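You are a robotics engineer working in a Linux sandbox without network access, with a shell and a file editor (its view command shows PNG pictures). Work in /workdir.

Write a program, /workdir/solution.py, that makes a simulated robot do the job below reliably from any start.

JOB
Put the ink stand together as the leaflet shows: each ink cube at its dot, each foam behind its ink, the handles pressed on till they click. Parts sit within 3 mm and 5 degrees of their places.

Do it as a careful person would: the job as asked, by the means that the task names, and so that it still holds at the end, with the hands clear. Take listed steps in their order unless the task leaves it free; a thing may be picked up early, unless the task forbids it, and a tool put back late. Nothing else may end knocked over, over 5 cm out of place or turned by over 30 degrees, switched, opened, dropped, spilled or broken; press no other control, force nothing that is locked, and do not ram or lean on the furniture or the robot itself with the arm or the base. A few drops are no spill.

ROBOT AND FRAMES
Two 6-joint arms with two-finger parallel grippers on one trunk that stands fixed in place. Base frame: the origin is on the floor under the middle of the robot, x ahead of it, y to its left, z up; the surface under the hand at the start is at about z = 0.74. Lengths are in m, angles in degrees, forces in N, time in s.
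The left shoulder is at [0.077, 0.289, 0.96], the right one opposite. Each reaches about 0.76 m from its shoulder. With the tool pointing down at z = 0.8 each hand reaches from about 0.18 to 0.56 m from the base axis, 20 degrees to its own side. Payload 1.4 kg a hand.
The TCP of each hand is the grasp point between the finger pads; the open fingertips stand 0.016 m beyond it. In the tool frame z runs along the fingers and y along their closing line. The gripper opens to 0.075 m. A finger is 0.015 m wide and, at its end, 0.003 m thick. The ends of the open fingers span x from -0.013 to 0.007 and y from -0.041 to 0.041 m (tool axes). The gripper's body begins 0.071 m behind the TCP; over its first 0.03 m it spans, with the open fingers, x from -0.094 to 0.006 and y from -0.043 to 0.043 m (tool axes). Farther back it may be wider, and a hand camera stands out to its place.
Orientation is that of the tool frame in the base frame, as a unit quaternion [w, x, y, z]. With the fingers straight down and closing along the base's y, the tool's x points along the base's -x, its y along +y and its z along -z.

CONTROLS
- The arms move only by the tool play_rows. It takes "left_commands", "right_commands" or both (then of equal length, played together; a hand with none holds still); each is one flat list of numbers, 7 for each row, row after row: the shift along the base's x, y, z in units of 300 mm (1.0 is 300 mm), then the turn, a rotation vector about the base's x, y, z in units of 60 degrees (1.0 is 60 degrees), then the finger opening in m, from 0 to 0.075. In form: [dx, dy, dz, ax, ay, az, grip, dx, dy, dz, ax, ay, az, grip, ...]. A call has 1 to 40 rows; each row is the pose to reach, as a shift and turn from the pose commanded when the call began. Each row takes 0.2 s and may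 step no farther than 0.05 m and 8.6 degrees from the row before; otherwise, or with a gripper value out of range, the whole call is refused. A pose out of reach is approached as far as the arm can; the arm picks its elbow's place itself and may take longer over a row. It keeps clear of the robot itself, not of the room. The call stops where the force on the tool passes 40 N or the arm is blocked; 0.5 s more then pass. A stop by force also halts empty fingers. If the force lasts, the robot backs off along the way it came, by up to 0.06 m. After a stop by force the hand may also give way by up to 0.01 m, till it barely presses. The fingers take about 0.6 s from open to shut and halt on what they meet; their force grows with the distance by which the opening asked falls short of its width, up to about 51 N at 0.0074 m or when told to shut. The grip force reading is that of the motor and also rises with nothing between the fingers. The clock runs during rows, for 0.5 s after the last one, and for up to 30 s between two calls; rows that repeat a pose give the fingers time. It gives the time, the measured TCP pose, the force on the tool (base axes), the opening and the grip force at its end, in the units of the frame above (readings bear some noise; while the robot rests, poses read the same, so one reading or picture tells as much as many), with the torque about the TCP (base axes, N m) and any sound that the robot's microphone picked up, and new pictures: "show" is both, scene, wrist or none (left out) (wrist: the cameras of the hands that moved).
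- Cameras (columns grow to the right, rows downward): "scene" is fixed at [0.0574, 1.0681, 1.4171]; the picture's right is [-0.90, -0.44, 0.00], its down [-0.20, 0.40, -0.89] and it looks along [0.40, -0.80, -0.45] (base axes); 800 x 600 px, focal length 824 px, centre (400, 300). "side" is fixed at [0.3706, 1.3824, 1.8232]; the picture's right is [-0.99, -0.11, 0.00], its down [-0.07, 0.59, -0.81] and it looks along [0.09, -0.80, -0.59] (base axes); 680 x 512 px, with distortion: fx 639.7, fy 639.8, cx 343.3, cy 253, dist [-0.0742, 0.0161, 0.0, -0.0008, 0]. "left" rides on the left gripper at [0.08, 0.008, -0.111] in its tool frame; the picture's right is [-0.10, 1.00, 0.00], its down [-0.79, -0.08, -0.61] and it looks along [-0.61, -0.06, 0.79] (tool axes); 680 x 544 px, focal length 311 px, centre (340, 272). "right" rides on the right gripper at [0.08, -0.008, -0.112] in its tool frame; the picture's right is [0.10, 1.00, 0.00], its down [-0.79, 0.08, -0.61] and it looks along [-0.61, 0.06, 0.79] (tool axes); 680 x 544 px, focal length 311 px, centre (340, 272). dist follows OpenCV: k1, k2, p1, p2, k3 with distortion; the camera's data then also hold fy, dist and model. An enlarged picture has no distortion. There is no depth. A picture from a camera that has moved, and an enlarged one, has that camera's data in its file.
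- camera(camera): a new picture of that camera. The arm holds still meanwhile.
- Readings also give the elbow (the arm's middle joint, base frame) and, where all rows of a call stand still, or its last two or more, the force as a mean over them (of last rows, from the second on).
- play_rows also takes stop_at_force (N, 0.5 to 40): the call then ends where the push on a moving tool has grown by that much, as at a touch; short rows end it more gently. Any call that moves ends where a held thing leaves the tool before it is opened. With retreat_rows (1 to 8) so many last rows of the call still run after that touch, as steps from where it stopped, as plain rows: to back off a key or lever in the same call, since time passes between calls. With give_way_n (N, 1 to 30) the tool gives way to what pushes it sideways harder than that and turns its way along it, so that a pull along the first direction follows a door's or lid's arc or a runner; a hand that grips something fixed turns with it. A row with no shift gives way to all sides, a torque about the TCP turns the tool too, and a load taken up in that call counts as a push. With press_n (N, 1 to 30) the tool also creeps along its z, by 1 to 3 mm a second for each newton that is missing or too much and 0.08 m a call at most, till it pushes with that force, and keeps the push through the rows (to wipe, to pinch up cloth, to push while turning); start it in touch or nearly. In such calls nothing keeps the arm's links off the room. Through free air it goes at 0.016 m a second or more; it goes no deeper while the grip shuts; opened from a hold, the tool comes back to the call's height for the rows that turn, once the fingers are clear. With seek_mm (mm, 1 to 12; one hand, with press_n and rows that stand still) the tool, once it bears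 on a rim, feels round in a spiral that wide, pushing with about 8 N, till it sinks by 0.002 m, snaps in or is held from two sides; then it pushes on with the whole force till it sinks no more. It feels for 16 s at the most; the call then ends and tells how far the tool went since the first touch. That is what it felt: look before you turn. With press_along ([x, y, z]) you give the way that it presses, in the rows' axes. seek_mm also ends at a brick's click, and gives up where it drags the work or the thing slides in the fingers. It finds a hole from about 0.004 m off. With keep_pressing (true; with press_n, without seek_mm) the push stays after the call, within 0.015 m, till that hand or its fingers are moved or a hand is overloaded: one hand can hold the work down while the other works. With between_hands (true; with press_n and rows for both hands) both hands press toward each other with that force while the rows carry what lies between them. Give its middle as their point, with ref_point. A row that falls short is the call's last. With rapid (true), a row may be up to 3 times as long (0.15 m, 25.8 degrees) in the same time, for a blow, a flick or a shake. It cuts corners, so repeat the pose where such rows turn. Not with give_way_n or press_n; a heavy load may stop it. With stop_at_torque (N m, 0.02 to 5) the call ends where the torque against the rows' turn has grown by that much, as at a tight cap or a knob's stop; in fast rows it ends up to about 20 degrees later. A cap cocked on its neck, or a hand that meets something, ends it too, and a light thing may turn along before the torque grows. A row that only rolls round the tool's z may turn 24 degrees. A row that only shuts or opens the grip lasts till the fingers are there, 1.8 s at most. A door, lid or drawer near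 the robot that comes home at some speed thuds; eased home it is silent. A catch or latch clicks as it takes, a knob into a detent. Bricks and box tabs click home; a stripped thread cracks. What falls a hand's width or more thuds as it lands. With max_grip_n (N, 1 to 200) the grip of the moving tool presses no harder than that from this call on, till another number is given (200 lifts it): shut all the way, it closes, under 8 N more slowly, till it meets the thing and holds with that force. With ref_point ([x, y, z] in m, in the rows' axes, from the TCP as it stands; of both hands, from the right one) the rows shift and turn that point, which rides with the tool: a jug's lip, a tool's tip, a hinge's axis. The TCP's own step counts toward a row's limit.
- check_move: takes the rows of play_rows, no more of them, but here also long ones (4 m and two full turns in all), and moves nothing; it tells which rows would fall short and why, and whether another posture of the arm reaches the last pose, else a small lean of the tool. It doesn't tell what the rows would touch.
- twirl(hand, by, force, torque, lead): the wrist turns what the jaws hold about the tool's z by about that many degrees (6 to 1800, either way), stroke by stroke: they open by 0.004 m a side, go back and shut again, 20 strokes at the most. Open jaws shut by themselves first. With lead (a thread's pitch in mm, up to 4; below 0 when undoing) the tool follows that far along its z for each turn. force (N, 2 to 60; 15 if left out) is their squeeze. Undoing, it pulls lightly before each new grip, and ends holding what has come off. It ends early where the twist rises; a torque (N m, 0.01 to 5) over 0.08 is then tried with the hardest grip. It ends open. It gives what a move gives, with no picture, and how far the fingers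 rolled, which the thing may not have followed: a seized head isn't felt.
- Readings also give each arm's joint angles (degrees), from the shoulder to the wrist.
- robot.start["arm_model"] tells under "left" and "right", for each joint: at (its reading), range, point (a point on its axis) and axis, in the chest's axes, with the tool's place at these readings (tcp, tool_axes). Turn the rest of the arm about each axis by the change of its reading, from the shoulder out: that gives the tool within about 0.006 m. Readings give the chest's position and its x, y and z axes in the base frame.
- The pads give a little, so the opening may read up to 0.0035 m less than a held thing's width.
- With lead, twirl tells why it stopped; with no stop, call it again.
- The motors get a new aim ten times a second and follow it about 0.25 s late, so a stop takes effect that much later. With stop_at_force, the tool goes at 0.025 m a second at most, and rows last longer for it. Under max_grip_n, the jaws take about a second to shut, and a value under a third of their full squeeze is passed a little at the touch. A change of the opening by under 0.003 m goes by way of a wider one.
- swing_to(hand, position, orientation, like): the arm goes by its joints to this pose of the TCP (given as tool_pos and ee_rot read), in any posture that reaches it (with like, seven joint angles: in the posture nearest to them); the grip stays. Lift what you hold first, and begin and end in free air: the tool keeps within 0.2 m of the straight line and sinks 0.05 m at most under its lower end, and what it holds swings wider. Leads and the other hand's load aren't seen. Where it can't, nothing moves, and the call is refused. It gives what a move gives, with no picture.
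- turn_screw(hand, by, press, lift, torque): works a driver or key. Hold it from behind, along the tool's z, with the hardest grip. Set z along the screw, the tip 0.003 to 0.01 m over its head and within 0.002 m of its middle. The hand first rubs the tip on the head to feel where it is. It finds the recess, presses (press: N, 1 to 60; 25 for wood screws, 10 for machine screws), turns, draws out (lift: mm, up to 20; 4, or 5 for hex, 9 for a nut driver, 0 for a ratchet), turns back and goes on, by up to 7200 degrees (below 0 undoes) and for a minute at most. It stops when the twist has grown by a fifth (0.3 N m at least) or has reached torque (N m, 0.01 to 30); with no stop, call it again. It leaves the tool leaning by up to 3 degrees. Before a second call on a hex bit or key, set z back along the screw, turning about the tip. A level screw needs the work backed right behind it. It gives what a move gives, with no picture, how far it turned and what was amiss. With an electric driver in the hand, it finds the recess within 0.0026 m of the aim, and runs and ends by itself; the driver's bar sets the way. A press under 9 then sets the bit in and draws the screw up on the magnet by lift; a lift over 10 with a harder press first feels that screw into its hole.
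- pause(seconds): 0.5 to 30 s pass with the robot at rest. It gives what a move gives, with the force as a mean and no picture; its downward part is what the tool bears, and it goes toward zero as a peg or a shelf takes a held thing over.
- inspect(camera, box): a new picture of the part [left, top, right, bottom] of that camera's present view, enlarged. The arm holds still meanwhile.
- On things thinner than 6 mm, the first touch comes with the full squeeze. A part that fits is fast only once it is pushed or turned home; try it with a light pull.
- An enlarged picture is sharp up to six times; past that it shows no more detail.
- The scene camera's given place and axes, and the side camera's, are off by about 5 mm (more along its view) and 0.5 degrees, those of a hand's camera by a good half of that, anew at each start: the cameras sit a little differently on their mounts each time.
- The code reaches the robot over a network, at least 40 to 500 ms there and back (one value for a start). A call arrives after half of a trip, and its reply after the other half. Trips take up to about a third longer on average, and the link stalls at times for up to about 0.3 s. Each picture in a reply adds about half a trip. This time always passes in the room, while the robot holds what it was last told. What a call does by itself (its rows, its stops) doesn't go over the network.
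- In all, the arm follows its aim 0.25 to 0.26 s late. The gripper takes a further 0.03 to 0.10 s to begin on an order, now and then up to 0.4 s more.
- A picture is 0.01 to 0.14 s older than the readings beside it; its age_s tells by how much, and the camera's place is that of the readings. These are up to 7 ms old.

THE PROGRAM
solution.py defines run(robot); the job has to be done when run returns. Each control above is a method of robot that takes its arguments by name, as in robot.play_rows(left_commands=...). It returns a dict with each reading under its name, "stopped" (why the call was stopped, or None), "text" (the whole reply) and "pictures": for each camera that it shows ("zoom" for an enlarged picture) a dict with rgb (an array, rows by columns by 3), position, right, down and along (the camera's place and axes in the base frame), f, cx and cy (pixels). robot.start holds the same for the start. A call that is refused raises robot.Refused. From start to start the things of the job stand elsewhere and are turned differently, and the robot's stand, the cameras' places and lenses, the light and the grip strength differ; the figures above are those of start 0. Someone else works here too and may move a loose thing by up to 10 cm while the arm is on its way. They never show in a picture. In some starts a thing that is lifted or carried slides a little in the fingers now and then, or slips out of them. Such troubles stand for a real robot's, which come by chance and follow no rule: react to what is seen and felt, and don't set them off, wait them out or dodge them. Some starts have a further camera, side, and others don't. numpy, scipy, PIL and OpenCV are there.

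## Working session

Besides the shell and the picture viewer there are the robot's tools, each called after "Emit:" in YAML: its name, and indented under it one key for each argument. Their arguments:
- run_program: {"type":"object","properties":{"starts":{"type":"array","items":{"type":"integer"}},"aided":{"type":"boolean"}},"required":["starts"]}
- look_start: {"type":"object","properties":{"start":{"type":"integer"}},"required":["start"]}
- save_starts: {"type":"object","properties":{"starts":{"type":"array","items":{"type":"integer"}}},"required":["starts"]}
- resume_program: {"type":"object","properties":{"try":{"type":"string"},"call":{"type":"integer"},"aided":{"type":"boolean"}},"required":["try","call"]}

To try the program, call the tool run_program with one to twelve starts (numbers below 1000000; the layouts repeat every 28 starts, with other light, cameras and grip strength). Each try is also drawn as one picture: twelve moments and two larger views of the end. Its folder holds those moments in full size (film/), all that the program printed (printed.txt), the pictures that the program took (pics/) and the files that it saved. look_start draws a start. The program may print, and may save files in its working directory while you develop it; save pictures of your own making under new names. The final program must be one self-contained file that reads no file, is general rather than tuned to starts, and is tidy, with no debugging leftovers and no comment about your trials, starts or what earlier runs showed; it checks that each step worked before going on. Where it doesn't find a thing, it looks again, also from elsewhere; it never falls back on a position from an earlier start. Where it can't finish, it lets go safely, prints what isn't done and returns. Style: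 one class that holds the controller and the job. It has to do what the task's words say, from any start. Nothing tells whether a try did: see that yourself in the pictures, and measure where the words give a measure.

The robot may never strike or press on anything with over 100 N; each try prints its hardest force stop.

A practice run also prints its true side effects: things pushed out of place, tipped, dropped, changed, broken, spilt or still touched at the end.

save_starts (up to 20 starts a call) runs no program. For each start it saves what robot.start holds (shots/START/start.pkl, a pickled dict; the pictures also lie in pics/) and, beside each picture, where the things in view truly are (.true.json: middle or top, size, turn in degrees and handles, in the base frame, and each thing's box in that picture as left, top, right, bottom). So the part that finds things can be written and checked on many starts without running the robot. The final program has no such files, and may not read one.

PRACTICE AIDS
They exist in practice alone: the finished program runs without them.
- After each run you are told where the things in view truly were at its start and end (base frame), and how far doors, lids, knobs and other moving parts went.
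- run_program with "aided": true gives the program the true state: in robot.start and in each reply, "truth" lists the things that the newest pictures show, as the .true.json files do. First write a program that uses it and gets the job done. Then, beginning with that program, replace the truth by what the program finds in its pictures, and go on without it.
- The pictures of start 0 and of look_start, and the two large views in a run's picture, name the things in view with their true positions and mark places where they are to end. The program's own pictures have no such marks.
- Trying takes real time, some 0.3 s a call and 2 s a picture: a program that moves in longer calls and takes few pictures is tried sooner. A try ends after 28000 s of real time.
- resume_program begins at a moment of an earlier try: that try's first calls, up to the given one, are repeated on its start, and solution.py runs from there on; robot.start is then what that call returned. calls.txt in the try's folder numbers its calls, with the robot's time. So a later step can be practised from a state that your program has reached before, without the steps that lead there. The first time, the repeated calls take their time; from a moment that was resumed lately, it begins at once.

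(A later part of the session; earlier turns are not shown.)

```bash
cd /workdir/dev; cat model.py
```

```text
from fit import *


# ---------------------------------------------------------------- the kit, as the leaflet shows it (mm)

TABLE = 0.74
BOARD_TOP = TABLE + 9 * MM
BASE_TOP = BOARD_TOP + 22 * MM
ROW = (-60, 0, 60)
SIDES = (-102, 102)
POCKET_X, POCKET_DEPTH, DOT_X, SLOT_X = -32, 10, -60, 35
TENON, SHOULDER, BAR_HEIGHT, WELL_DEPTH, FOAM_HEIGHT = 12, 57, 12, 5, 15
# Where the board's holders and rests carry the tall and the long parts.
HOMES = {"upright": [(-2, 200, -20), (-2, 280, -20)], "bar": [(113, 232, -12)]}


def foam_shape(scale=1.0):
    radius, half = 15.85 * scale, FOAM_HEIGHT / 2
    return turned([(radius, half * (1 - scale)), (radius, half * (1 + scale))], [(0, 1)], sharp=(0, 1))


def handle_shape(foot=0):
    profile = [(15, 0), (15, 9), (13.5, 11), (5.6, 11.01), (5.6, 16), (7, 19), (6.1, 21.6),
               (10.2, 37.2), (10.2, 56.3), (7.5, 63)]
    return turned(np.array(profile) + (0, foot), [(0, 2), (3, 6), (6, 9)])


# The base and the board have their origin in the top of the base's middle, the parts in their foot.
# A dauber is a handle that has clicked on its foam.
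SHAPES = {
    "table": shape(solids=block((0, 0, -50), (2000, 2000, 100)).solids),
    "base": joined(
        block((0, 0, -11), (140, 240, 22), tone=1, pitch=5),
        *[square_rim((POCKET_X, y, 0), 16.8, 16.8) for y in ROW],
        *[square_rim((SLOT_X, y, 0), 15.5, 6.5) for y in SIDES],
        shape([circle((DOT_X, y, 0.1), 7.1, (0, 1), (0, 1), pitch=2) for y in ROW])),
    "board": block((73, 0, -26.5), (310, 720, 9), radius=1.5, pitch=12),
    "stops": joined(
        *[block((x, y, -15), (70, 32, 14)) for x, y, _ in HOMES["upright"]],
        *[block((113, 232 + y, -17), (70, 8, 10)) for y in (-70, 70)],
        *[shape(solids=block((x, 0, -17), (8.5, 80, 10)).solids) for x in (-76.2, 76.2)],
        *[shape(solids=block((0, y, -17), (70, 8.5, 10)).solids) for y in (-126.2, 126.2)]),
    "cube": joined(
        block((0, 0, 6.5), (32, 32, 13), 2.0), block((0, 0, 17.5), (32, 32, 9), 2.0),
        shape([circle((0, 0, 22.1), radius, (0, 1), (0, 1), pitch=2) for radius in (5.9, 9.1)])),
    "upright": joined(
        block((0, 0, 34.5), (50, 12, 45), 0.9),
        block((0, 0, 6.5), (30, 12, 13), 0.9), block((0, 0, 62.5), (30, 12, 13), 0.9)),
    "bar": joined(
        block((0, 0, 6), (54, 240, BAR_HEIGHT), tone=1, pitch=4),
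        *[square_rim((0, y, BAR_HEIGHT), 15.5, 6.6) for y in SIDES],
        shape([circle((0, y, BAR_HEIGHT), 17.2, (0, 1), (-1, 0), tone=-1) for y in ROW])),
    "foam": foam_shape(),
    "handle": handle_shape(),
    "dauber": joined(foam_shape(), handle_shape(FOAM_HEIGHT)),
}


def rings(*circles, centre=(0, 0, 0)):
    """Points on level circles, each given by its radius and its height."""
    angle = np.arange(16) * np.pi / 8
    return np.vstack([np.c_[r * np.cos(angle), r * np.sin(angle), h + 0 * angle] + centre for r, h in circles]) * MM


def grip(width, height, yaw=0, offset=0, cost=0):
    """A place for the finger pads on a part; they close along the y of its pose."""
    return Record(width=width, pose=frame((0, offset * MM, height * MM), yaw), cost=cost + (offset / 60) ** 2)


def resting(kind, turn):
    """The pose of a part that is turned so and lies on a floor, with its middle over the origin."""
    points = apply(turn, np.vstack([piece.points for piece in SHAPES[kind].solids]))
    return shifted(turn, -np.r_[(points.min(0) + points.max(0))[:2] / 2, points[:, 2].min()])


def part_facts(kind, height, turns, grips, squeeze, skin, tipped=(), flips=False, feet=(0,)):
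    """What there is to know about a kind of part.

    turns: in how many yaws it looks the same; flips: whether it does upside down too;
    squeeze: the grip force (N); skin: circles on which its colour shows;
    tipped: pitch and roll of the ways in which it can lie; feet: the y of what must find its seat.
    """
    alike = [frame(yaw=360 * k / turns) for k in range(turns)]
    alike += [frame(height * MM * Z, roll=180) @ turn for turn in alike if flips]
    rests = [resting(kind, frame(pitch=pitch, roll=roll)) for pitch, roll in [(0, 0), *tipped]]
    return Record(middle=height / 2 * MM * Z, turns=turns, alike=alike, grips=grips, squeeze=squeeze,
                  skin=rings(*skin), rests=rests, feet=np.outer(feet, Y) * MM)


ROUND = 24
# In the order of the leaflet's steps.
PARTS = {
    "cube": part_facts("cube", 22, 4, [grip(32, 14.5)], 25, [(12, 22), (16.5, 17.5)], [(90, 0), (180, 0)]),
    "upright": part_facts("upright", 69, 2, [grip(12, 45), grip(50, 45, 90, cost=3)], 40, [(6, 35), (6, 45)],
                          [(0, 90), (90, 0)], flips=True),
    "bar": part_facts("bar", 12, 2, [grip(54, 0, 90, y) for y in range(-60, 61, 20)], 40, [(24, 12)], feet=SIDES),
    "foam": part_facts("foam", 15, ROUND, [grip(32, 12)], 6, [(11, 15), (16, 7.5)], [(90, 0)], flips=True),
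    "dauber": part_facts("dauber", 78, ROUND, [grip(20, 59)], 40, [(16, 11), (11, 0)], [(95.7, 0)]),
    "handle": part_facts("handle", 63, ROUND, [grip(20, 44)], 40, [(10.2, 47)], [(95.8, 0)]),
}
COUNTS = {"bar": 1, "upright": 2, "cube": 3, "foam": 3, "handle": 3}
INKED = ("cube", "foam", "dauber")


def middle_of(part):
    return apply(part.pose, PARTS[part.kind].middle)


def lowest_of(part):
    return min(piece.low[2] for piece in placed_solids([part]))


def unspun(item, pose):
    """A new pose for a thing; a round one keeps its turn about its own axis."""
    if item.kind in PARTS and PARTS[item.kind].turns == ROUND:
        return pose @ frame(yaw=yaw_of(inv(pose) @ item.pose))
    return pose


def swivelled(part, **angles):
    """The pose of a part after a turn about its middle, in the outer frame's axes."""
    return frame(middle_of(part), **angles) @ frame(-middle_of(part)) @ part.pose


def seat_on(on, position, sink):
    """A place for a part's foot on another thing, so many mm under the mouth that leads to it."""
    return Record(on=on, offset=frame((np.array(position) - sink * Z) * MM), sink=sink)


def place_of(seat):
    return seat.on.pose @ seat.offset


# ---------------------------------------------------------------- the hand

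OPEN = 0.075
PAD = np.array([-1, 0, 10]) * MM


def fingertips(tool, width=0):
    return apply(tool, np.array([(x, side * width / 2, 16) for x in (-4, 6.5) for side in (-1, 1)]) * MM)


def depth_of(part, tool):
    """How far below the top of a part the fingertips reach, in mm."""
    return (max(piece.high[2] for piece in placed_solids([part])) - fingertips(tool)[:, 2].min()) / MM


def finger_shape(side):
    """One finger in the tool's axes, with its inner face at y = 0."""
    def at(*points):
        return np.array(points, float) * (1, side, 1)

    tip = at(*[(x, y, 16.3) for x in (-4, 6.5) for y in (0, 3)])
    knee = at(*[(x, y, -7) for x in (-24, 6.5) for y in (0, 7.3)])
    root = at(*[(x, y, z) for x, z in ((-60, -48), (6.5, -48), (6.5, -71), (-94, -71)) for y in (0, 24)])
    outer = [at((6.5, 3.53, 13), (6.5, 6.75, -5)), at((6.5, 7.88, -11), (6.5, 19.26, -38))]
    inner = [at((-6.32, 0, 12), (-15.22, 0, 2)), at((-18.11, 0, -2), (-31.39, 0, -24))]
    edges = [line(*ends, X, side * Y, tone=1, pitch=2) for ends in outer]
    edges += [line(*ends, -side * Y, unit(Z - X), tone=1, pitch=2) for ends in inner]
    edges += [line(*at((6.5, 0.7, 16), (6.5, 2.5, 16)), X, Z, tone=1, pitch=0.6)]
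    return shape(edges, solids=[solid(np.vstack([tip, knee])), solid(np.vstack([knee, root]))])


FINGERS = {side: finger_shape(side) for side in (-1, 1)}
PALM = shape(solids=block((-44, 0, -130), (104, 100, 146)).solids)
HAND_CAMERA = shape(solids=block((58, 0, -120), (100, 50, 44)).solids)


def body(kind, pose, blind=0.5 * MM):
    """A thing in the room; it hides what lies behind it, and blind farther round."""
    return Record(kind=kind, shape=SHAPES[kind], pose=pose, blind=blind, rides=False)


def gripper(tool, opening):
    """The two fingers and the palm."""
    fingers = [Record(shape=FINGERS[side], pose=tool @ frame(side * opening / 2 * Y), blind=2.0 * MM, rides=True)
               for side in (-1, 1)]
    return [*fingers, Record(shape=PALM, pose=tool, blind=2.0 * MM, rides=True)]


def placed_solids(bodies):
    """The convex solids of bodies in the outer frame: corners, planes and a bounding box each."""
    out = []
    for item in bodies:
        for piece in item.shape.solids:
            points, normals = apply(item.pose, piece.points), piece.planes[:, :3] @ item.pose[:3, :3].T
            out.append(Record(points=points, normals=normals, low=points.min(0), high=points.max(0),
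                              levels=piece.planes[:, 3] - normals @ item.pose[:3, 3]))
    return out


def clearance(firsts, seconds, enough=0.03):
    """A lower bound of the distance between two sets of placed solids, up to enough."""
    least = enough
    if not seconds:
        return least
    low, high = np.array([b.low for b in seconds]), np.array([b.high for b in seconds])
    for a in firsts:
        boxes = np.maximum(low - a.high, a.low - high).max(1)
        for index in np.flatnonzero(boxes < least):
            b = seconds[index]
            least = min(least, max(boxes[index], (b.points @ a.normals.T + a.levels).min(0).max(),
                                   (a.points @ b.normals.T + b.levels).min(0).max()))
    return least


# ---------------------------------------------------------------- arms

def arm_geometry(model, chest):
    """Lengths, joint zeros and ranges of an arm, from the robot's own model of it."""
    used = [0, 1, 3, 4, 5, 6]
    point, axis = np.array(model["point"])[used] + chest, unit(np.array(model["axis"])[used])
    tool = frame(np.array(model["tcp"]) + chest)
    tool[:3, :3] = Rotation.from_matrix(np.array(model["tool_axes"]).T).as_matrix()
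    wrist = point[5] + axis[5] * np.dot(point[4] - point[5], axis[5])
    upper, fore, link = np.linalg.norm(np.diff([*point[1:4], wrist], axis=0), axis=1)
    arm = Record(foot=np.r_[point[0, :2], point[1, 2]], offset=np.linalg.norm((point[1] - point[0])[:2]),
                 upper=upper, fore=fore, link=link, wrist=apply(inv(tool), wrist), zero=np.zeros(6),
                 sign=np.ones(6), limits=np.array(model["range"], float)[used])
    arm.sign = np.sign(np.sum(posture(arm, tool).jacobian[3:].T * axis, 1))
    arm.zero = np.array(model["at"])[used] - posture(arm, tool).joints
    arm.limits[2, 0] = arm.zero[2] + LEAST_BEND
    return arm


LEAST_BEND = 24.0
STIFFNESS = np.array([80, 80, 110, 60, 10, 10])


def posture(arm, tool):
    """Joint angles for a tool pose, their least distance from a limit, and the Jacobian."""
    wrist, along = apply(tool, arm.wrist), tool[:3, 2]
    out = unit((wrist - arm.foot) * (1, 1, 0))
    side = np.array([-out[1], out[0], 0])
    link = unit(along - np.dot(along, side) * side)
    shoulder, knuckle = arm.foot + arm.offset * out, wrist - arm.link * link
    span = knuckle - shoulder
    cosine = (span @ span - arm.upper ** 2 - arm.fore ** 2) / (2 * arm.upper * arm.fore)
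    bend = np.arccos(np.clip(cosine, -1, 1))
    rise = np.arctan2(span @ out, span[2]) - np.arctan2(arm.fore * np.sin(bend),
                                                        arm.upper + arm.fore * np.cos(bend))
    elbow = shoulder + arm.upper * (np.sin(rise) * out + np.cos(rise) * Z)
    hinge = np.dot(link, out) * Z - link[2] * out
    angles = [-np.arctan2(out[1], out[0]), rise, bend, np.arctan2(link @ out, link[2]) % (2 * np.pi) - rise - bend,
              np.arcsin(np.clip(along @ side, -1, 1)), np.arctan2(-tool[:3, 1] @ hinge, -tool[:3, 0] @ hinge)]
    joints = np.degrees(angles) * arm.sign + arm.zero
    margin = np.minimum(joints - arm.limits[:, 0], arm.limits[:, 1] - joints).min() - 100 * max(cosine - 1, 0)
    axes = np.array([-Z, side, side, side, hinge, -along]) * arm.sign[:, None]
    levers = tool[:3, 3] - np.array([arm.foot, shoulder, elbow, knuckle, wrist, wrist])
    return Record(joints=joints, margin=margin, side=side, jacobian=np.c_[np.cross(axes, levers), axes].T)


def tool_at(arm, joints):
    turn, rise, bend, nod, tilt, roll = (joints - arm.zero) * arm.sign
    return (frame(arm.foot, -turn) @ frame(arm.offset * X, 0, rise) @ frame(arm.upper * Z, 0, bend)
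            @ frame(arm.fore * Z, 0, nod) @ frame(arm.link * Z, 0, 0, -tilt) @ frame(yaw=-roll) @ frame(-arm.wrist))


def within_reach(arm, tool, margin=8.0):
    """The pose, leaning as much farther outward as the arm needs to reach it with a margin."""
    outward = np.r_[0, 0, 0, -posture(arm, tool).side]
    options = [moved(tool, outward * np.radians(lean)) for lean in range(0, 50, 2)]
    return max(options, key=lambda pose: min(posture(arm, pose).margin, margin))


def eased(between, pace):
    """Poses between(0 < part <= 1) that start and end gently, at most pace m apart."""
    marks = [between(part) for part in np.linspace(0, 1, 9)]
    steps = np.array([gap(a, b) for a, b in zip(marks, marks[1:])])
    longest = max(np.linalg.norm(steps[:, :3], axis=1).max(), 0.27 * np.linalg.norm(steps[:, 3:], axis=1).max())
    count = int(np.ceil(1.5 * 8 * longest / pace + 1e-6))
    parts = np.arange(1, count + 1) / count
    return [between(part) for part in parts ** 2 * (3 - 2 * parts)]


def straight(start, end, pace=0.03):
    step = gap(start, end)
    return eased(lambda part: moved(start, part * step), pace)


def swung(arm, start, end, pace=0.034):
    first, last = posture(arm, start).joints, posture(arm, end).joints
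    return eased(lambda part: tool_at(arm, first + part * (last - first)), pace)[:-1] + [end]


def distance(first, second):
    """How far apart two poses are, counting a turn as the way of a point 0.15 m off."""
    step = gap(first, second)
    return np.linalg.norm(np.r_[step[:3], 0.15 * step[3:]])


def error_terms(arm, tool):
    """How each likely cause of error puts the tool off its reading, by one standard deviation.

    The causes are the joints' zeros, their sag, the seat of the hand and the seat of the arm.
    """
    jacobian = posture(arm, tool).jacobian
    hand = np.kron(np.eye(2), tool[:3, :3])
    seat = np.eye(6)
    seat[:3, 3:] = np.cross(np.eye(3), tool[:3, 3] - arm.foot).T
    return np.hstack([jacobian * np.radians(2), jacobian * jacobian[2] * np.radians(2),
                      hand * spread(6, 2.5), seat * spread((15, 15, 6), 1.2)])


def yielding(arm, tool, point):
    """How the tool gives way while a point on it is pushed up by a unit length."""
    jacobian, lever = posture(arm, tool).jacobian, tool[:3, :3] @ point
    step = jacobian @ (jacobian.T @ np.r_[Z, np.cross(lever, Z)] / STIFFNESS)
    return step / (step[:3] + np.cross(step[3:], lever))[2]


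def pointing(position, yaw=0.0, lean=0.0):
    """A tool pose with the fingers down, leaning by so many degrees toward the yaw's direction."""
    return frame(position, yaw, 180 - lean)
```

```bash
cd /workdir/dev; sed -n 1,420p job.py
```

```text
from model import *


# ---------------------------------------------------------------- the job

ROW_UNITS = np.r_[[0.3] * 3, [np.radians(60)] * 3]
# How far a thing may have moved from one picture to the next.
LEVEL = spread((0.6, 0.6, 0.01), (0.01, 0.01, 0.8))
ASKEW = spread(0.8, 1.5)
IN_HAND = spread((1.0, 0.4, 1.0), (0.7, 2.0, 0.7))
MODEL_NOISE = spread(0.8, 0.15)
SEATED = spread((2.4, 2.4, 2), (4, 4, 8))
# Points to look at, from the middle of the base (m).
VIEWPOINTS = [(0.03, -0.16), (0.03, 0.16), (0.08, -0.24), (0.05, 0.24), (-0.06, -0.22), (-0.06, 0.22),
              (-0.1, 0), (0.1, 0)]
# A camera judges distance least well, so further tries at a seat are shifted along its view (mm).
NUDGES = (0, 0, 1.5, -1.5, 0, 3, -3)
SQUASHED = 0.975
STOP_COST = 2.5
MOST_TRIES = 12


class Trouble(Exception):
    """A step has not worked out."""


class InkStandJob:
    """Drives the two arms and puts the ink stand together."""

    def __init__(self, robot):
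        self.robot = robot
        self.state = dict(robot.start)
        self.arms = [self.make_arm(hand) for hand in ("right", "left")]
        self.busy, self.in_work, self.clicks = self.arms[0], None, 0
        self.table = body("table", frame(TABLE * Z))
        self.base = self.board = None
        self.fixtures, self.parts, self.dots = [], [], [None] * len(ROW)

    # ------------------------------------------------------------ where the hands are

    def make_arm(self, hand):
        arm = arm_geometry(self.state["arm_model"][hand], np.array(self.state["chest position"]))
        arm.hand, arm.held, arm.sightings, arm.sag, arm.calibrated = hand, None, [], np.zeros(6), False
        arm.aim, arm.grip = self.reading(arm), min(self.opening(arm), OPEN)
        arm.mount = inv(arm.aim) @ make_view(self.state["pictures"][hand]).told
        arm.causes, arm.doubt = np.zeros(24), np.eye(24)
        return arm

    def call(self, control, **arguments):
        try:
            reply = getattr(self.robot, control)(**arguments)
        except self.robot.Refused as refusal:
            raise Trouble(f"{control} was refused: {refusal}") from refusal
        self.state.update(reply)
        if re.search(r"heard:.*(snap|click)", reply["text"]):
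            self.take_in_click()
        return reply

    def reading(self, arm):
        pose = frame(self.state[f"{arm.hand}_tool_pos"])
        pose[:3, :3] = Rotation.from_quat(np.roll(self.state[f"{arm.hand}_ee_rot"], -1)).as_matrix()
        return pose

    def opening(self, arm):
        return self.state[f"{arm.hand}_opening"]

    def error_at(self, arm, read):
        """How far the tool truly lies from where it is read, as learnt from the pictures so far."""
        error = error_terms(arm, read) @ arm.causes
        if arm.sightings:
            last = arm.sightings[-1]
            error += (last.error - last.terms @ arm.causes) * np.exp(-(distance(read, last.read) / 0.1) ** 2)
        return error

    def doubt_at(self, arm, read):
        terms = error_terms(arm, read)
        return np.sqrt(np.diag(terms @ arm.doubt @ terms.T) + MODEL_NOISE ** 2)

    def learn(self, arm, read, tool, covariance):
        arm.sightings = [s for s in arm.sightings if distance(s.read, read) > 0.02]
        arm.sightings.append(Record(read=read, error=gap(read, tool), terms=error_terms(arm, read),
                                    weight=1 / (np.diag(covariance) + MODEL_NOISE ** 2)))
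        arm.doubt = np.linalg.inv(np.eye(24) + sum(s.terms.T * s.weight @ s.terms for s in arm.sightings))
        arm.causes = arm.doubt @ sum(s.terms.T @ (s.weight * s.error) for s in arm.sightings)

    def true_for(self, arm, read):
        return moved(read, self.error_at(arm, read))

    def read_for(self, arm, tool, rounds=3):
        read = tool
        for _ in range(rounds):
            read = moved(tool, -self.error_at(arm, read))
        return read

    def tool(self, arm):
        return self.true_for(arm, self.reading(arm))

    # ------------------------------------------------------------ moving

    def play(self, arm, aims, **options):
        """Send the arm through these commanded poses."""
        for first in range(0, len(aims), 40):
            chunk = aims[first:first + 40]
            rows = [np.r_[gap(arm.aim, aim) / ROW_UNITS, arm.grip] for aim in chunk]
            reply = self.call("play_rows", **{f"{arm.hand}_commands": np.ravel(rows).tolist()}, **options)
            arm.aim = chunk[-1]
            if reply["stopped"] or "out of reach" in reply["text"]:
                arm.aim = self.reading(arm)
                raise Trouble(f"the {arm.hand} arm was stopped: {reply['stopped'] or 'out of reach'}")

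    def set_grip(self, arm, opening, **options):
        arm.grip = float(np.clip(opening, 0, OPEN))
        self.play(arm, [arm.aim], **options)

    def reachable(self, arm, tool):
        return self.true_for(arm, within_reach(arm, self.read_for(arm, tool), 3.0))

    def move(self, arm, tool, pace=0.02):
        """Go straight to a pose that is near."""
        aim = moved(self.read_for(arm, tool), arm.sag)
        self.play(arm, straight(arm.aim, aim, pace) + [aim])

    def rise(self, arm, height):
        self.move(arm, self.reachable(arm, shifted(self.tool(arm), height * MM * Z)), 0.012)

    def come_down(self, arm, tool, points, tolerance, tries):
        """Lower the hand to a pose, again and again till the soft joints bring some points down true."""
        clicks = self.clicks
        for attempt in range(tries):
            aim = moved(self.read_for(arm, tool), arm.sag)
            above = shifted(aim, 9 * MM * Z)
            self.play(arm, straight(arm.aim, above, 0.015) + straight(above, aim, 0.005) + [aim])
            arm.sag += (gap(self.reading(arm), arm.aim) - arm.sag) * (0.8 if attempt == 0 else 0.5)
            miss = (apply(tool, points) - apply(self.tool(arm), points)) * (1, 1, 0.3)
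            if self.clicks > clicks or np.abs(miss).max() < tolerance * MM * (1 + 0.15 * attempt):
                return

    def push(self, arm, free, beyond):
        """Go down by so many mm, and then bear down by so many more without sliding off sideways."""
        low = shifted(arm.aim, -free * MM * Z)
        aim = moved(low, -beyond * MM * yielding(arm, low, arm.held.grasp[:3, 3]))
        self.play(arm, straight(arm.aim, low, 0.005) + straight(low, aim, 0.005) + [aim])

    def hand_solids(self, tool, opening, load=None):
        pieces = [*gripper(tool, opening), Record(shape=HAND_CAMERA, pose=tool)]
        return placed_solids(pieces + ([at_pose(load, tool @ load.grasp)] if load else []))

    def things(self, *left_out):
        """All that is known to be in the room."""
        return [item for item in self.fixtures + self.parts
                if not item.lost and all(item is not other for other in left_out)]

    def obstacles(self, *left_out):
        return placed_solids([self.table, *self.things(*left_out)])

    def travel(self, arm, goal):
        """Go to a pose by the lowest way that clears everything."""
        obstacles, opening = self.obstacles(arm.held), max(arm.grip, self.opening(arm))

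        def room(read):
            return clearance(self.hand_solids(self.true_for(arm, read), opening, arm.held), obstacles)

        start, end = arm.aim, moved(self.read_for(arm, goal), arm.sag)
        if posture(arm, end).margin < 0:
            raise Trouble(f"the {arm.hand} arm can't reach its goal")
        wanted = min(14 * MM, room(start) - 2 * MM, room(end) - 2 * MM)
        for height in min(start[2, 3], end[2, 3]) + np.arange(0, 0.24, 0.02):
            up, over = (within_reach(arm, shifted(pose, (height - pose[2, 3]) * Z)) if height > pose[2, 3] else pose
                        for pose in (start, end))
            across = swung(arm, up, over)
            if all(room(pose) > wanted for pose in across):
                break
        self.play(arm, straight(start, up) + across + straight(over, end, 0.02) + [end])
        arm.sag = (arm.sag + gap(self.reading(arm), arm.aim)) / 2

    def park(self, arm):
        aside = pointing((0.27, 1.1 * arm.foot[1], 0.95))
        if distance(arm.aim, aside) > 0.04:
            self.travel(arm, self.true_for(arm, aside))

    def turn_to(self, arm):
        """Let this arm work, with the other one out of its way."""
        for other in self.arms:
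            if other is not arm:
                self.park(other)
        self.busy = arm

    # ------------------------------------------------------------ seeing

    def pictures(self, arm, spots=()):
        """The hand camera's picture, and an enlarged one of each spot (a point and a radius)."""
        views = [make_view(self.call("camera", camera=arm.hand)["pictures"][arm.hand])]
        camera, size = self.tool(arm) @ arm.mount, np.array(views[0].rgb.shape[1::-1])
        for point, radius in spots:
            half = size * np.clip(radius * views[0].f / np.linalg.norm(point - camera[:3, 3]) / size[1], 0.1, 0.3)
            centre = np.clip(project(views[0], camera, point), half, size - half)
            box = [int(round(value)) for value in (*(centre - half), *(centre + half))]
            views.append(make_view(self.call("inspect", camera=arm.hand, box=box)["pictures"]["zoom"]))
        return views

    def calibrate(self, arm):
        """Find how the camera sits on the hand, from where the open fingers show."""
        views = self.pictures(arm, [(self.tool(arm)[:3, 3], 42 * MM)])
        fingers = [Record(**{**vars(finger), "rides": False}) for finger in gripper(np.eye(4), self.opening(arm))[:2]]
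        starts = [np.r_[shift, 0, 0, 0] * MM for shift in [(0, 0, 0), *(3 * np.eye(3)), *(-3 * np.eye(3))]]
        fits = [fit(views, arm.mount, fingers, [], [may_move(None, arm.mount, spread(5, 0.1), start)], (8, 5, 3, 2))
                for start in starts]
        best = max(fits, key=lambda result: result.support.min())
        if best.support.min() > 0.55:
            arm.mount, arm.calibrated, arm.sightings = best.camera, True, []

    def find_camera(self, arm, view, things, hand):
        """Where the hand truly is, as a step from where it is thought to be."""
        tool, doubt = self.tool(arm), self.doubt_at(arm, self.reading(arm))
        camera, axes = tool @ arm.mount, frame(tool[:3, 3])

        def refined(guess, reaches):
            loose = may_move(None, axes, doubt, gap(tool, guess @ inv(arm.mount)))
            result = fit([view], camera, things, hand, [loose], reaches)
            return np.sum(result.support * result.seen) / max(result.seen.sum(), 40), loose.step

        found = [refined(camera, (6, 4, 3, 2))]
        if found[0][0] < 0.7:
            swing = np.clip(3 * np.degrees(doubt[3:].max()), 2.4, 9.6)
            shifts = (-24, -12, 0, 12, 24) if doubt[:3].max() > 8 * MM else (-5, 0, 5)
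            guesses = rough_cameras(view, camera, visible_lines(camera, things, hand), swing, shifts, 4)
            found += [refined(guess, (8, 5, 3, 2)) for guess in guesses]
        support, step = max(found, key=lambda entry: entry[0])
        if support < 0.5:
            raise Trouble(f"the {arm.hand} camera doesn't show the stand")
        return step

    def look(self, arm, spots=()):
        """Take a picture, and bring the places of the hand and of all in view up to date."""
        views = self.pictures(arm, spots)
        read, tool, load = self.reading(arm), self.tool(arm), arm.held
        for part in self.parts:
            if part.placed and part.kind != "bar":
                part.pose = place_of(part.seat) @ part.play

        def hand_at(pose):
            if load:
                load.pose = pose @ load.grasp
            return gripper(pose, self.opening(arm))

        step = self.find_camera(arm, views[0], self.things(load), hand_at(tool) + [load] * bool(load))
        sight = Record(views=views, camera=moved(tool, step) @ arm.mount, hand=hand_at(moved(tool, step)))
        self.follow_parts(arm, sight)
        hand, things = hand_at(tool), self.things()
        loose = [may_move(None, frame(tool[:3, 3]), self.doubt_at(arm, read), step)]
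        for index, item in enumerate(things):
            if item.doubt is not None:
                axes = tool @ frame(PAD) if item is load else frame(item.pose[:3, 3])
                loose.append(may_move(index, axes, item.doubt))
        result = fit(views, tool @ arm.mount, things, hand, loose, (3, 2, 2))
        tool = result.camera @ inv(arm.mount)
        self.learn(arm, read, tool, result.covariance[:6, :6])
        sight.camera, sight.hand = result.camera, hand_at(tool)
        for item, pose, seen, support in zip(things, result.poses, result.seen, result.support):
            item.seen, item.support, item.shown = seen, support, seen > 8 and support > 0.5
            if item.shown and item.doubt is not None:
                item.pose = unspun(item, pose)
        if load:
            load.grasp = inv(tool) @ load.pose
        return sight

    def follow_parts(self, arm, sight):
        """Search the picture for the loose parts that aren't where they were thought to be."""
        things, tool = self.things(), sight.camera @ inv(arm.mount)
        still = may_move(None, sight.camera, spread(0.01, 0.01))
        check = fit(sight.views[:1], sight.camera, things, sight.hand, [still], (2,))
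        for item, seen, support in zip(things, check.seen, check.support):
            far = np.linalg.norm((item.pose - sight.camera)[:3, 3]) > 0.33
            if item.kind not in PARTS or item.placed or far or seen < 12 or support > 0.6:
                continue
            best = self.refit_load(sight, item, tool) if item is arm.held else self.refit_resting(sight, item)
            if best.support > max(0.55, support + 0.1) and best.merit > merit_of(support, seen) + 3:
                item.pose, item.doubt = unspun(item, best.pose), best.doubt
                if item is arm.held:
                    item.grasp = inv(tool) @ item.pose
            elif support < 0.35 and seen > 20 and item is not arm.held:
                item.lost, item.shown = True, False
                self.find_again(item, self.lying_level(sight, item.kind, PARTS[item.kind].rests[:1], [item.pose]))

    def refit(self, sight, part, seeds, shifts, deviation, doubt):
        """The best fit of a part to the pictures, among some seed poses and their shifts."""
        others = sight.hand + self.things(part)
        guesses = likely_poses(sight.views[0], sight.camera, part, others, seeds, shifts, 3, 4)
        fits = [fit_body(sight.views, sight.camera, at_pose(part, pose), others, deviation)
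                for pose in [part.pose, *guesses]]
        return Record(**vars(max(fits, key=lambda result: result.merit)), doubt=doubt)

    def refit_load(self, sight, part, tool):
        """A held part can slide along the pads and turn between them."""
        pivot = tool @ frame(PAD)
        seeds = [pivot @ frame(pitch=pitch) @ inv(pivot) @ part.pose for pitch in range(-32, 33, 4)]
        return self.refit(sight, part, seeds, grid(tool[:3, 0], tool[:3, 2], 14 * MM, MM), spread(1.5, 3), part.doubt)

    def refit_resting(self, sight, part):
        """A resting part can be pushed; one that has just left the hand can also lie askew."""
        seeds, shifts = [swivelled(part, yaw=yaw) for yaw in (-8, 0, 8)], grid(X, Y, 12 * MM, MM)
        level = self.refit(sight, part, seeds, shifts, spread((3, 3, 0.01), (0.01, 0.01, 5)), part.doubt)
        if level.support > 0.6 or not part.unsettled:
            return level
        seeds = [shifted(swivelled(part, pitch=pitch, roll=roll), lift * MM * Z)
                 for lift in (2, 6) for pitch in (-14, 0, 14) for roll in (-14, 0, 14)]
        askew = self.refit(sight, part, seeds, shifts, spread(3, 6), ASKEW)
        return askew if askew.support > level.support + 0.15 else level

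    def floor_under(self, point, solids):
        """The height of the topmost of some level solids at a place."""
        return max([TABLE] + [piece.high[2] for piece in solids
                              if np.all(piece.normals @ (*point[:2], piece.high[2] - 2 * MM) + piece.levels < 0)])

    def floors(self, part=None):
        """The solids on which a part can lie."""
        return placed_solids([item for item in self.things(part) if item.kind in ("board", "base", "stops", "bar")])

    def colour_of(self, sight, item):
        others = [*sight.hand, *self.things(item), body(item.kind, item.pose, -MM)]
        return colour_at(sight.views[0], sight.camera, apply(item.pose, PARTS[item.kind].skin), others)

    def confirmed(self, sight, kind, guesses, doubt=LEVEL, least=0.68):
        """The parts of a kind that show at guessed poses and aren't known yet, the surest first."""
        others, found, kept = sight.hand + self.things(), [], []
        freedom = spread((5, 5, 0.01), (0.01, 0.01, 8)) if doubt is LEVEL else spread(8, 12)
        for pose in guesses:
            result = pull_in(sight.views, sight.camera, body(kind, pose), others, freedom)
            item = body(kind, result.pose)
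            item.colour, item.merit, item.doubt = self.colour_of(sight, item), result.merit, doubt
            if result.support > least and result.seen > 12 and is_inky(item.colour) == (kind in INKED):
                found.append(item)
        for item in sorted(found, key=lambda entry: -entry.merit):
            known = [other for other in self.things() if other.kind in PARTS and other.kind != "bar"] + kept
            if clearance(placed_solids([item]), placed_solids(known)) > -3 * MM:
                kept.append(item)
        return kept

    def guesses(self, sight, kind, ways, centre, radius):
        """The likeliest poses in a picture for a part that lies in one of some ways, near a place."""
        view, floors, found = sight.views[0], self.floors(), []
        cells = np.r_[centre[:2], BASE_TOP] + grid(X, Y, radius, 0.05)
        pixels = project(view, sight.camera, cells)
        near = np.linalg.norm(cells - sight.camera[:3, 3], axis=1) < 0.45
        cells = cells[near & np.all((pixels > -20) & (pixels < np.array(view.rgb.shape[1::-1]) + 20), 1)]
        for way in ways:
            period = 360 // PARTS[kind].turns if abs(way[2, 2]) > 0.999 else 360
            yaws = yaw_of(self.board.pose) + np.arange(0, period, 5 if kind == "bar" else 15)
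            seeds = [frame((x, y, self.floor_under((x, y), floors)), yaw) @ way
                     for x, y, _ in cells if 0.2 < x < 0.78 for yaw in yaws]
            found += likely_poses(view, sight.camera, body(kind, way), sight.hand, seeds,
                                  grid(X, Y, 26 * MM, 2 * MM), 3, 18 if len(ways) < 4 else 4)
        return found

    def landings(self, sight, kind, guesses):
        """Guessed poses, moved along the line of sight on to each floor that could bear them."""
        floors, landed = [*placed_solids([self.table]), *self.floors()], []
        for pose, height in itertools.product(guesses, {round(piece.high[2], 4) for piece in floors}):
            item = body(kind, pose)
            way = middle_of(item) - sight.camera[:3, 3]
            pose = shifted(pose, way * (height - lowest_of(item)) / min(way[2], -0.01))
            if -4 * MM < clearance(placed_solids([body(kind, pose)]), floors) < 0.1 * MM:
                landed.append(pose)
        return landed

    def lying_level(self, sight, kind, ways, known=()):
        guesses = self.guesses(sight, kind, ways, self.board.pose[:3, 3], 0.5)
        return self.confirmed(sight, kind, [*known, *self.landings(sight, kind, [*known, *guesses])])

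    def lying_askew(self, sight, kind, centre):
        roll = 0.35 if kind == "bar" else 1
        tips = [{}] + [{axis: angle * share} for axis, share in (("pitch", 1), ("roll", roll)) for angle in (-36, -18, 18, 36)]
        ways = [resting(kind, frame(**tip) @ rest) for rest in PARTS[kind].rests for tip in tips]
        return self.confirmed(sight, kind, self.guesses(sight, kind, ways, centre, 0.05), ASKEW, 0.72)

    def find_again(self, part, found):
        """Take the first of some finds that has its colour to be a lost part."""
        for item in found:
            if part.kind not in INKED or abs(hue_of(item.colour) - hue_of(part.colour)) < 22:
                part.pose, part.doubt, part.lost, part.shown = item.pose, item.doubt, False, True
                return

    def look_from_afar(self, point, reach, arm=None, spots=()):
        """Look at a point from so far off, with the fingers open and out of the way."""
        arm = arm or min(self.arms, key=lambda candidate: np.linalg.norm(candidate.foot - point))
        self.turn_to(arm)
        back = frame(-reach * frame(pitch=-16)[:3, 2] - arm.mount[:3, 3])
        options = [pointing(point, 0, lean) @ back for lean in range(14, 50, 3)]
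        arm.grip = OPEN
        self.travel(arm, max(options, key=lambda tool: min(posture(arm, self.read_for(arm, tool)).margin, 8)))
        if not arm.calibrated:
            self.calibrate(arm)
        return self.look(arm, spots)

    def search_for(self, part):
        """Look for a part where it was last seen, then from elsewhere."""
        last = np.r_[middle_of(part)[:2], BASE_TOP]
        elsewhere = sorted((apply(self.board.pose, (x, y, 0)) for x, y in VIEWPOINTS),
                           key=lambda point: np.linalg.norm(point - last))
        seats = [place_of(other.seat) for other in self.of_kind(part.kind) if other.seat]
        for number, point in enumerate([last, *elsewhere]):
            with suppress(Trouble):
                sight = self.look_from_afar(point, 0.25, spots=[(last, 70 * MM)])
                part.lost = not part.shown
                if part.lost:
                    self.find_again(part, self.lying_level(sight, part.kind, PARTS[part.kind].rests, [part.pose, *seats]))
                if part.lost and number < 3:
                    self.find_again(part, self.lying_askew(sight, part.kind, last))
                if not part.lost:
                    return
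        part.tries += 3
        raise Trouble(f"the {part.kind} wasn't found")

    # ------------------------------------------------------------ finding the kit

    def add(self, item, doubt):
        item.doubt, item.lost, item.shown, item.unsettled = doubt, False, True, False
        item.placed, item.seat, item.grasp, item.tries = False, None, np.eye(4), 0
        (self.parts if item.kind in PARTS else self.fixtures).append(item)
        return item
```

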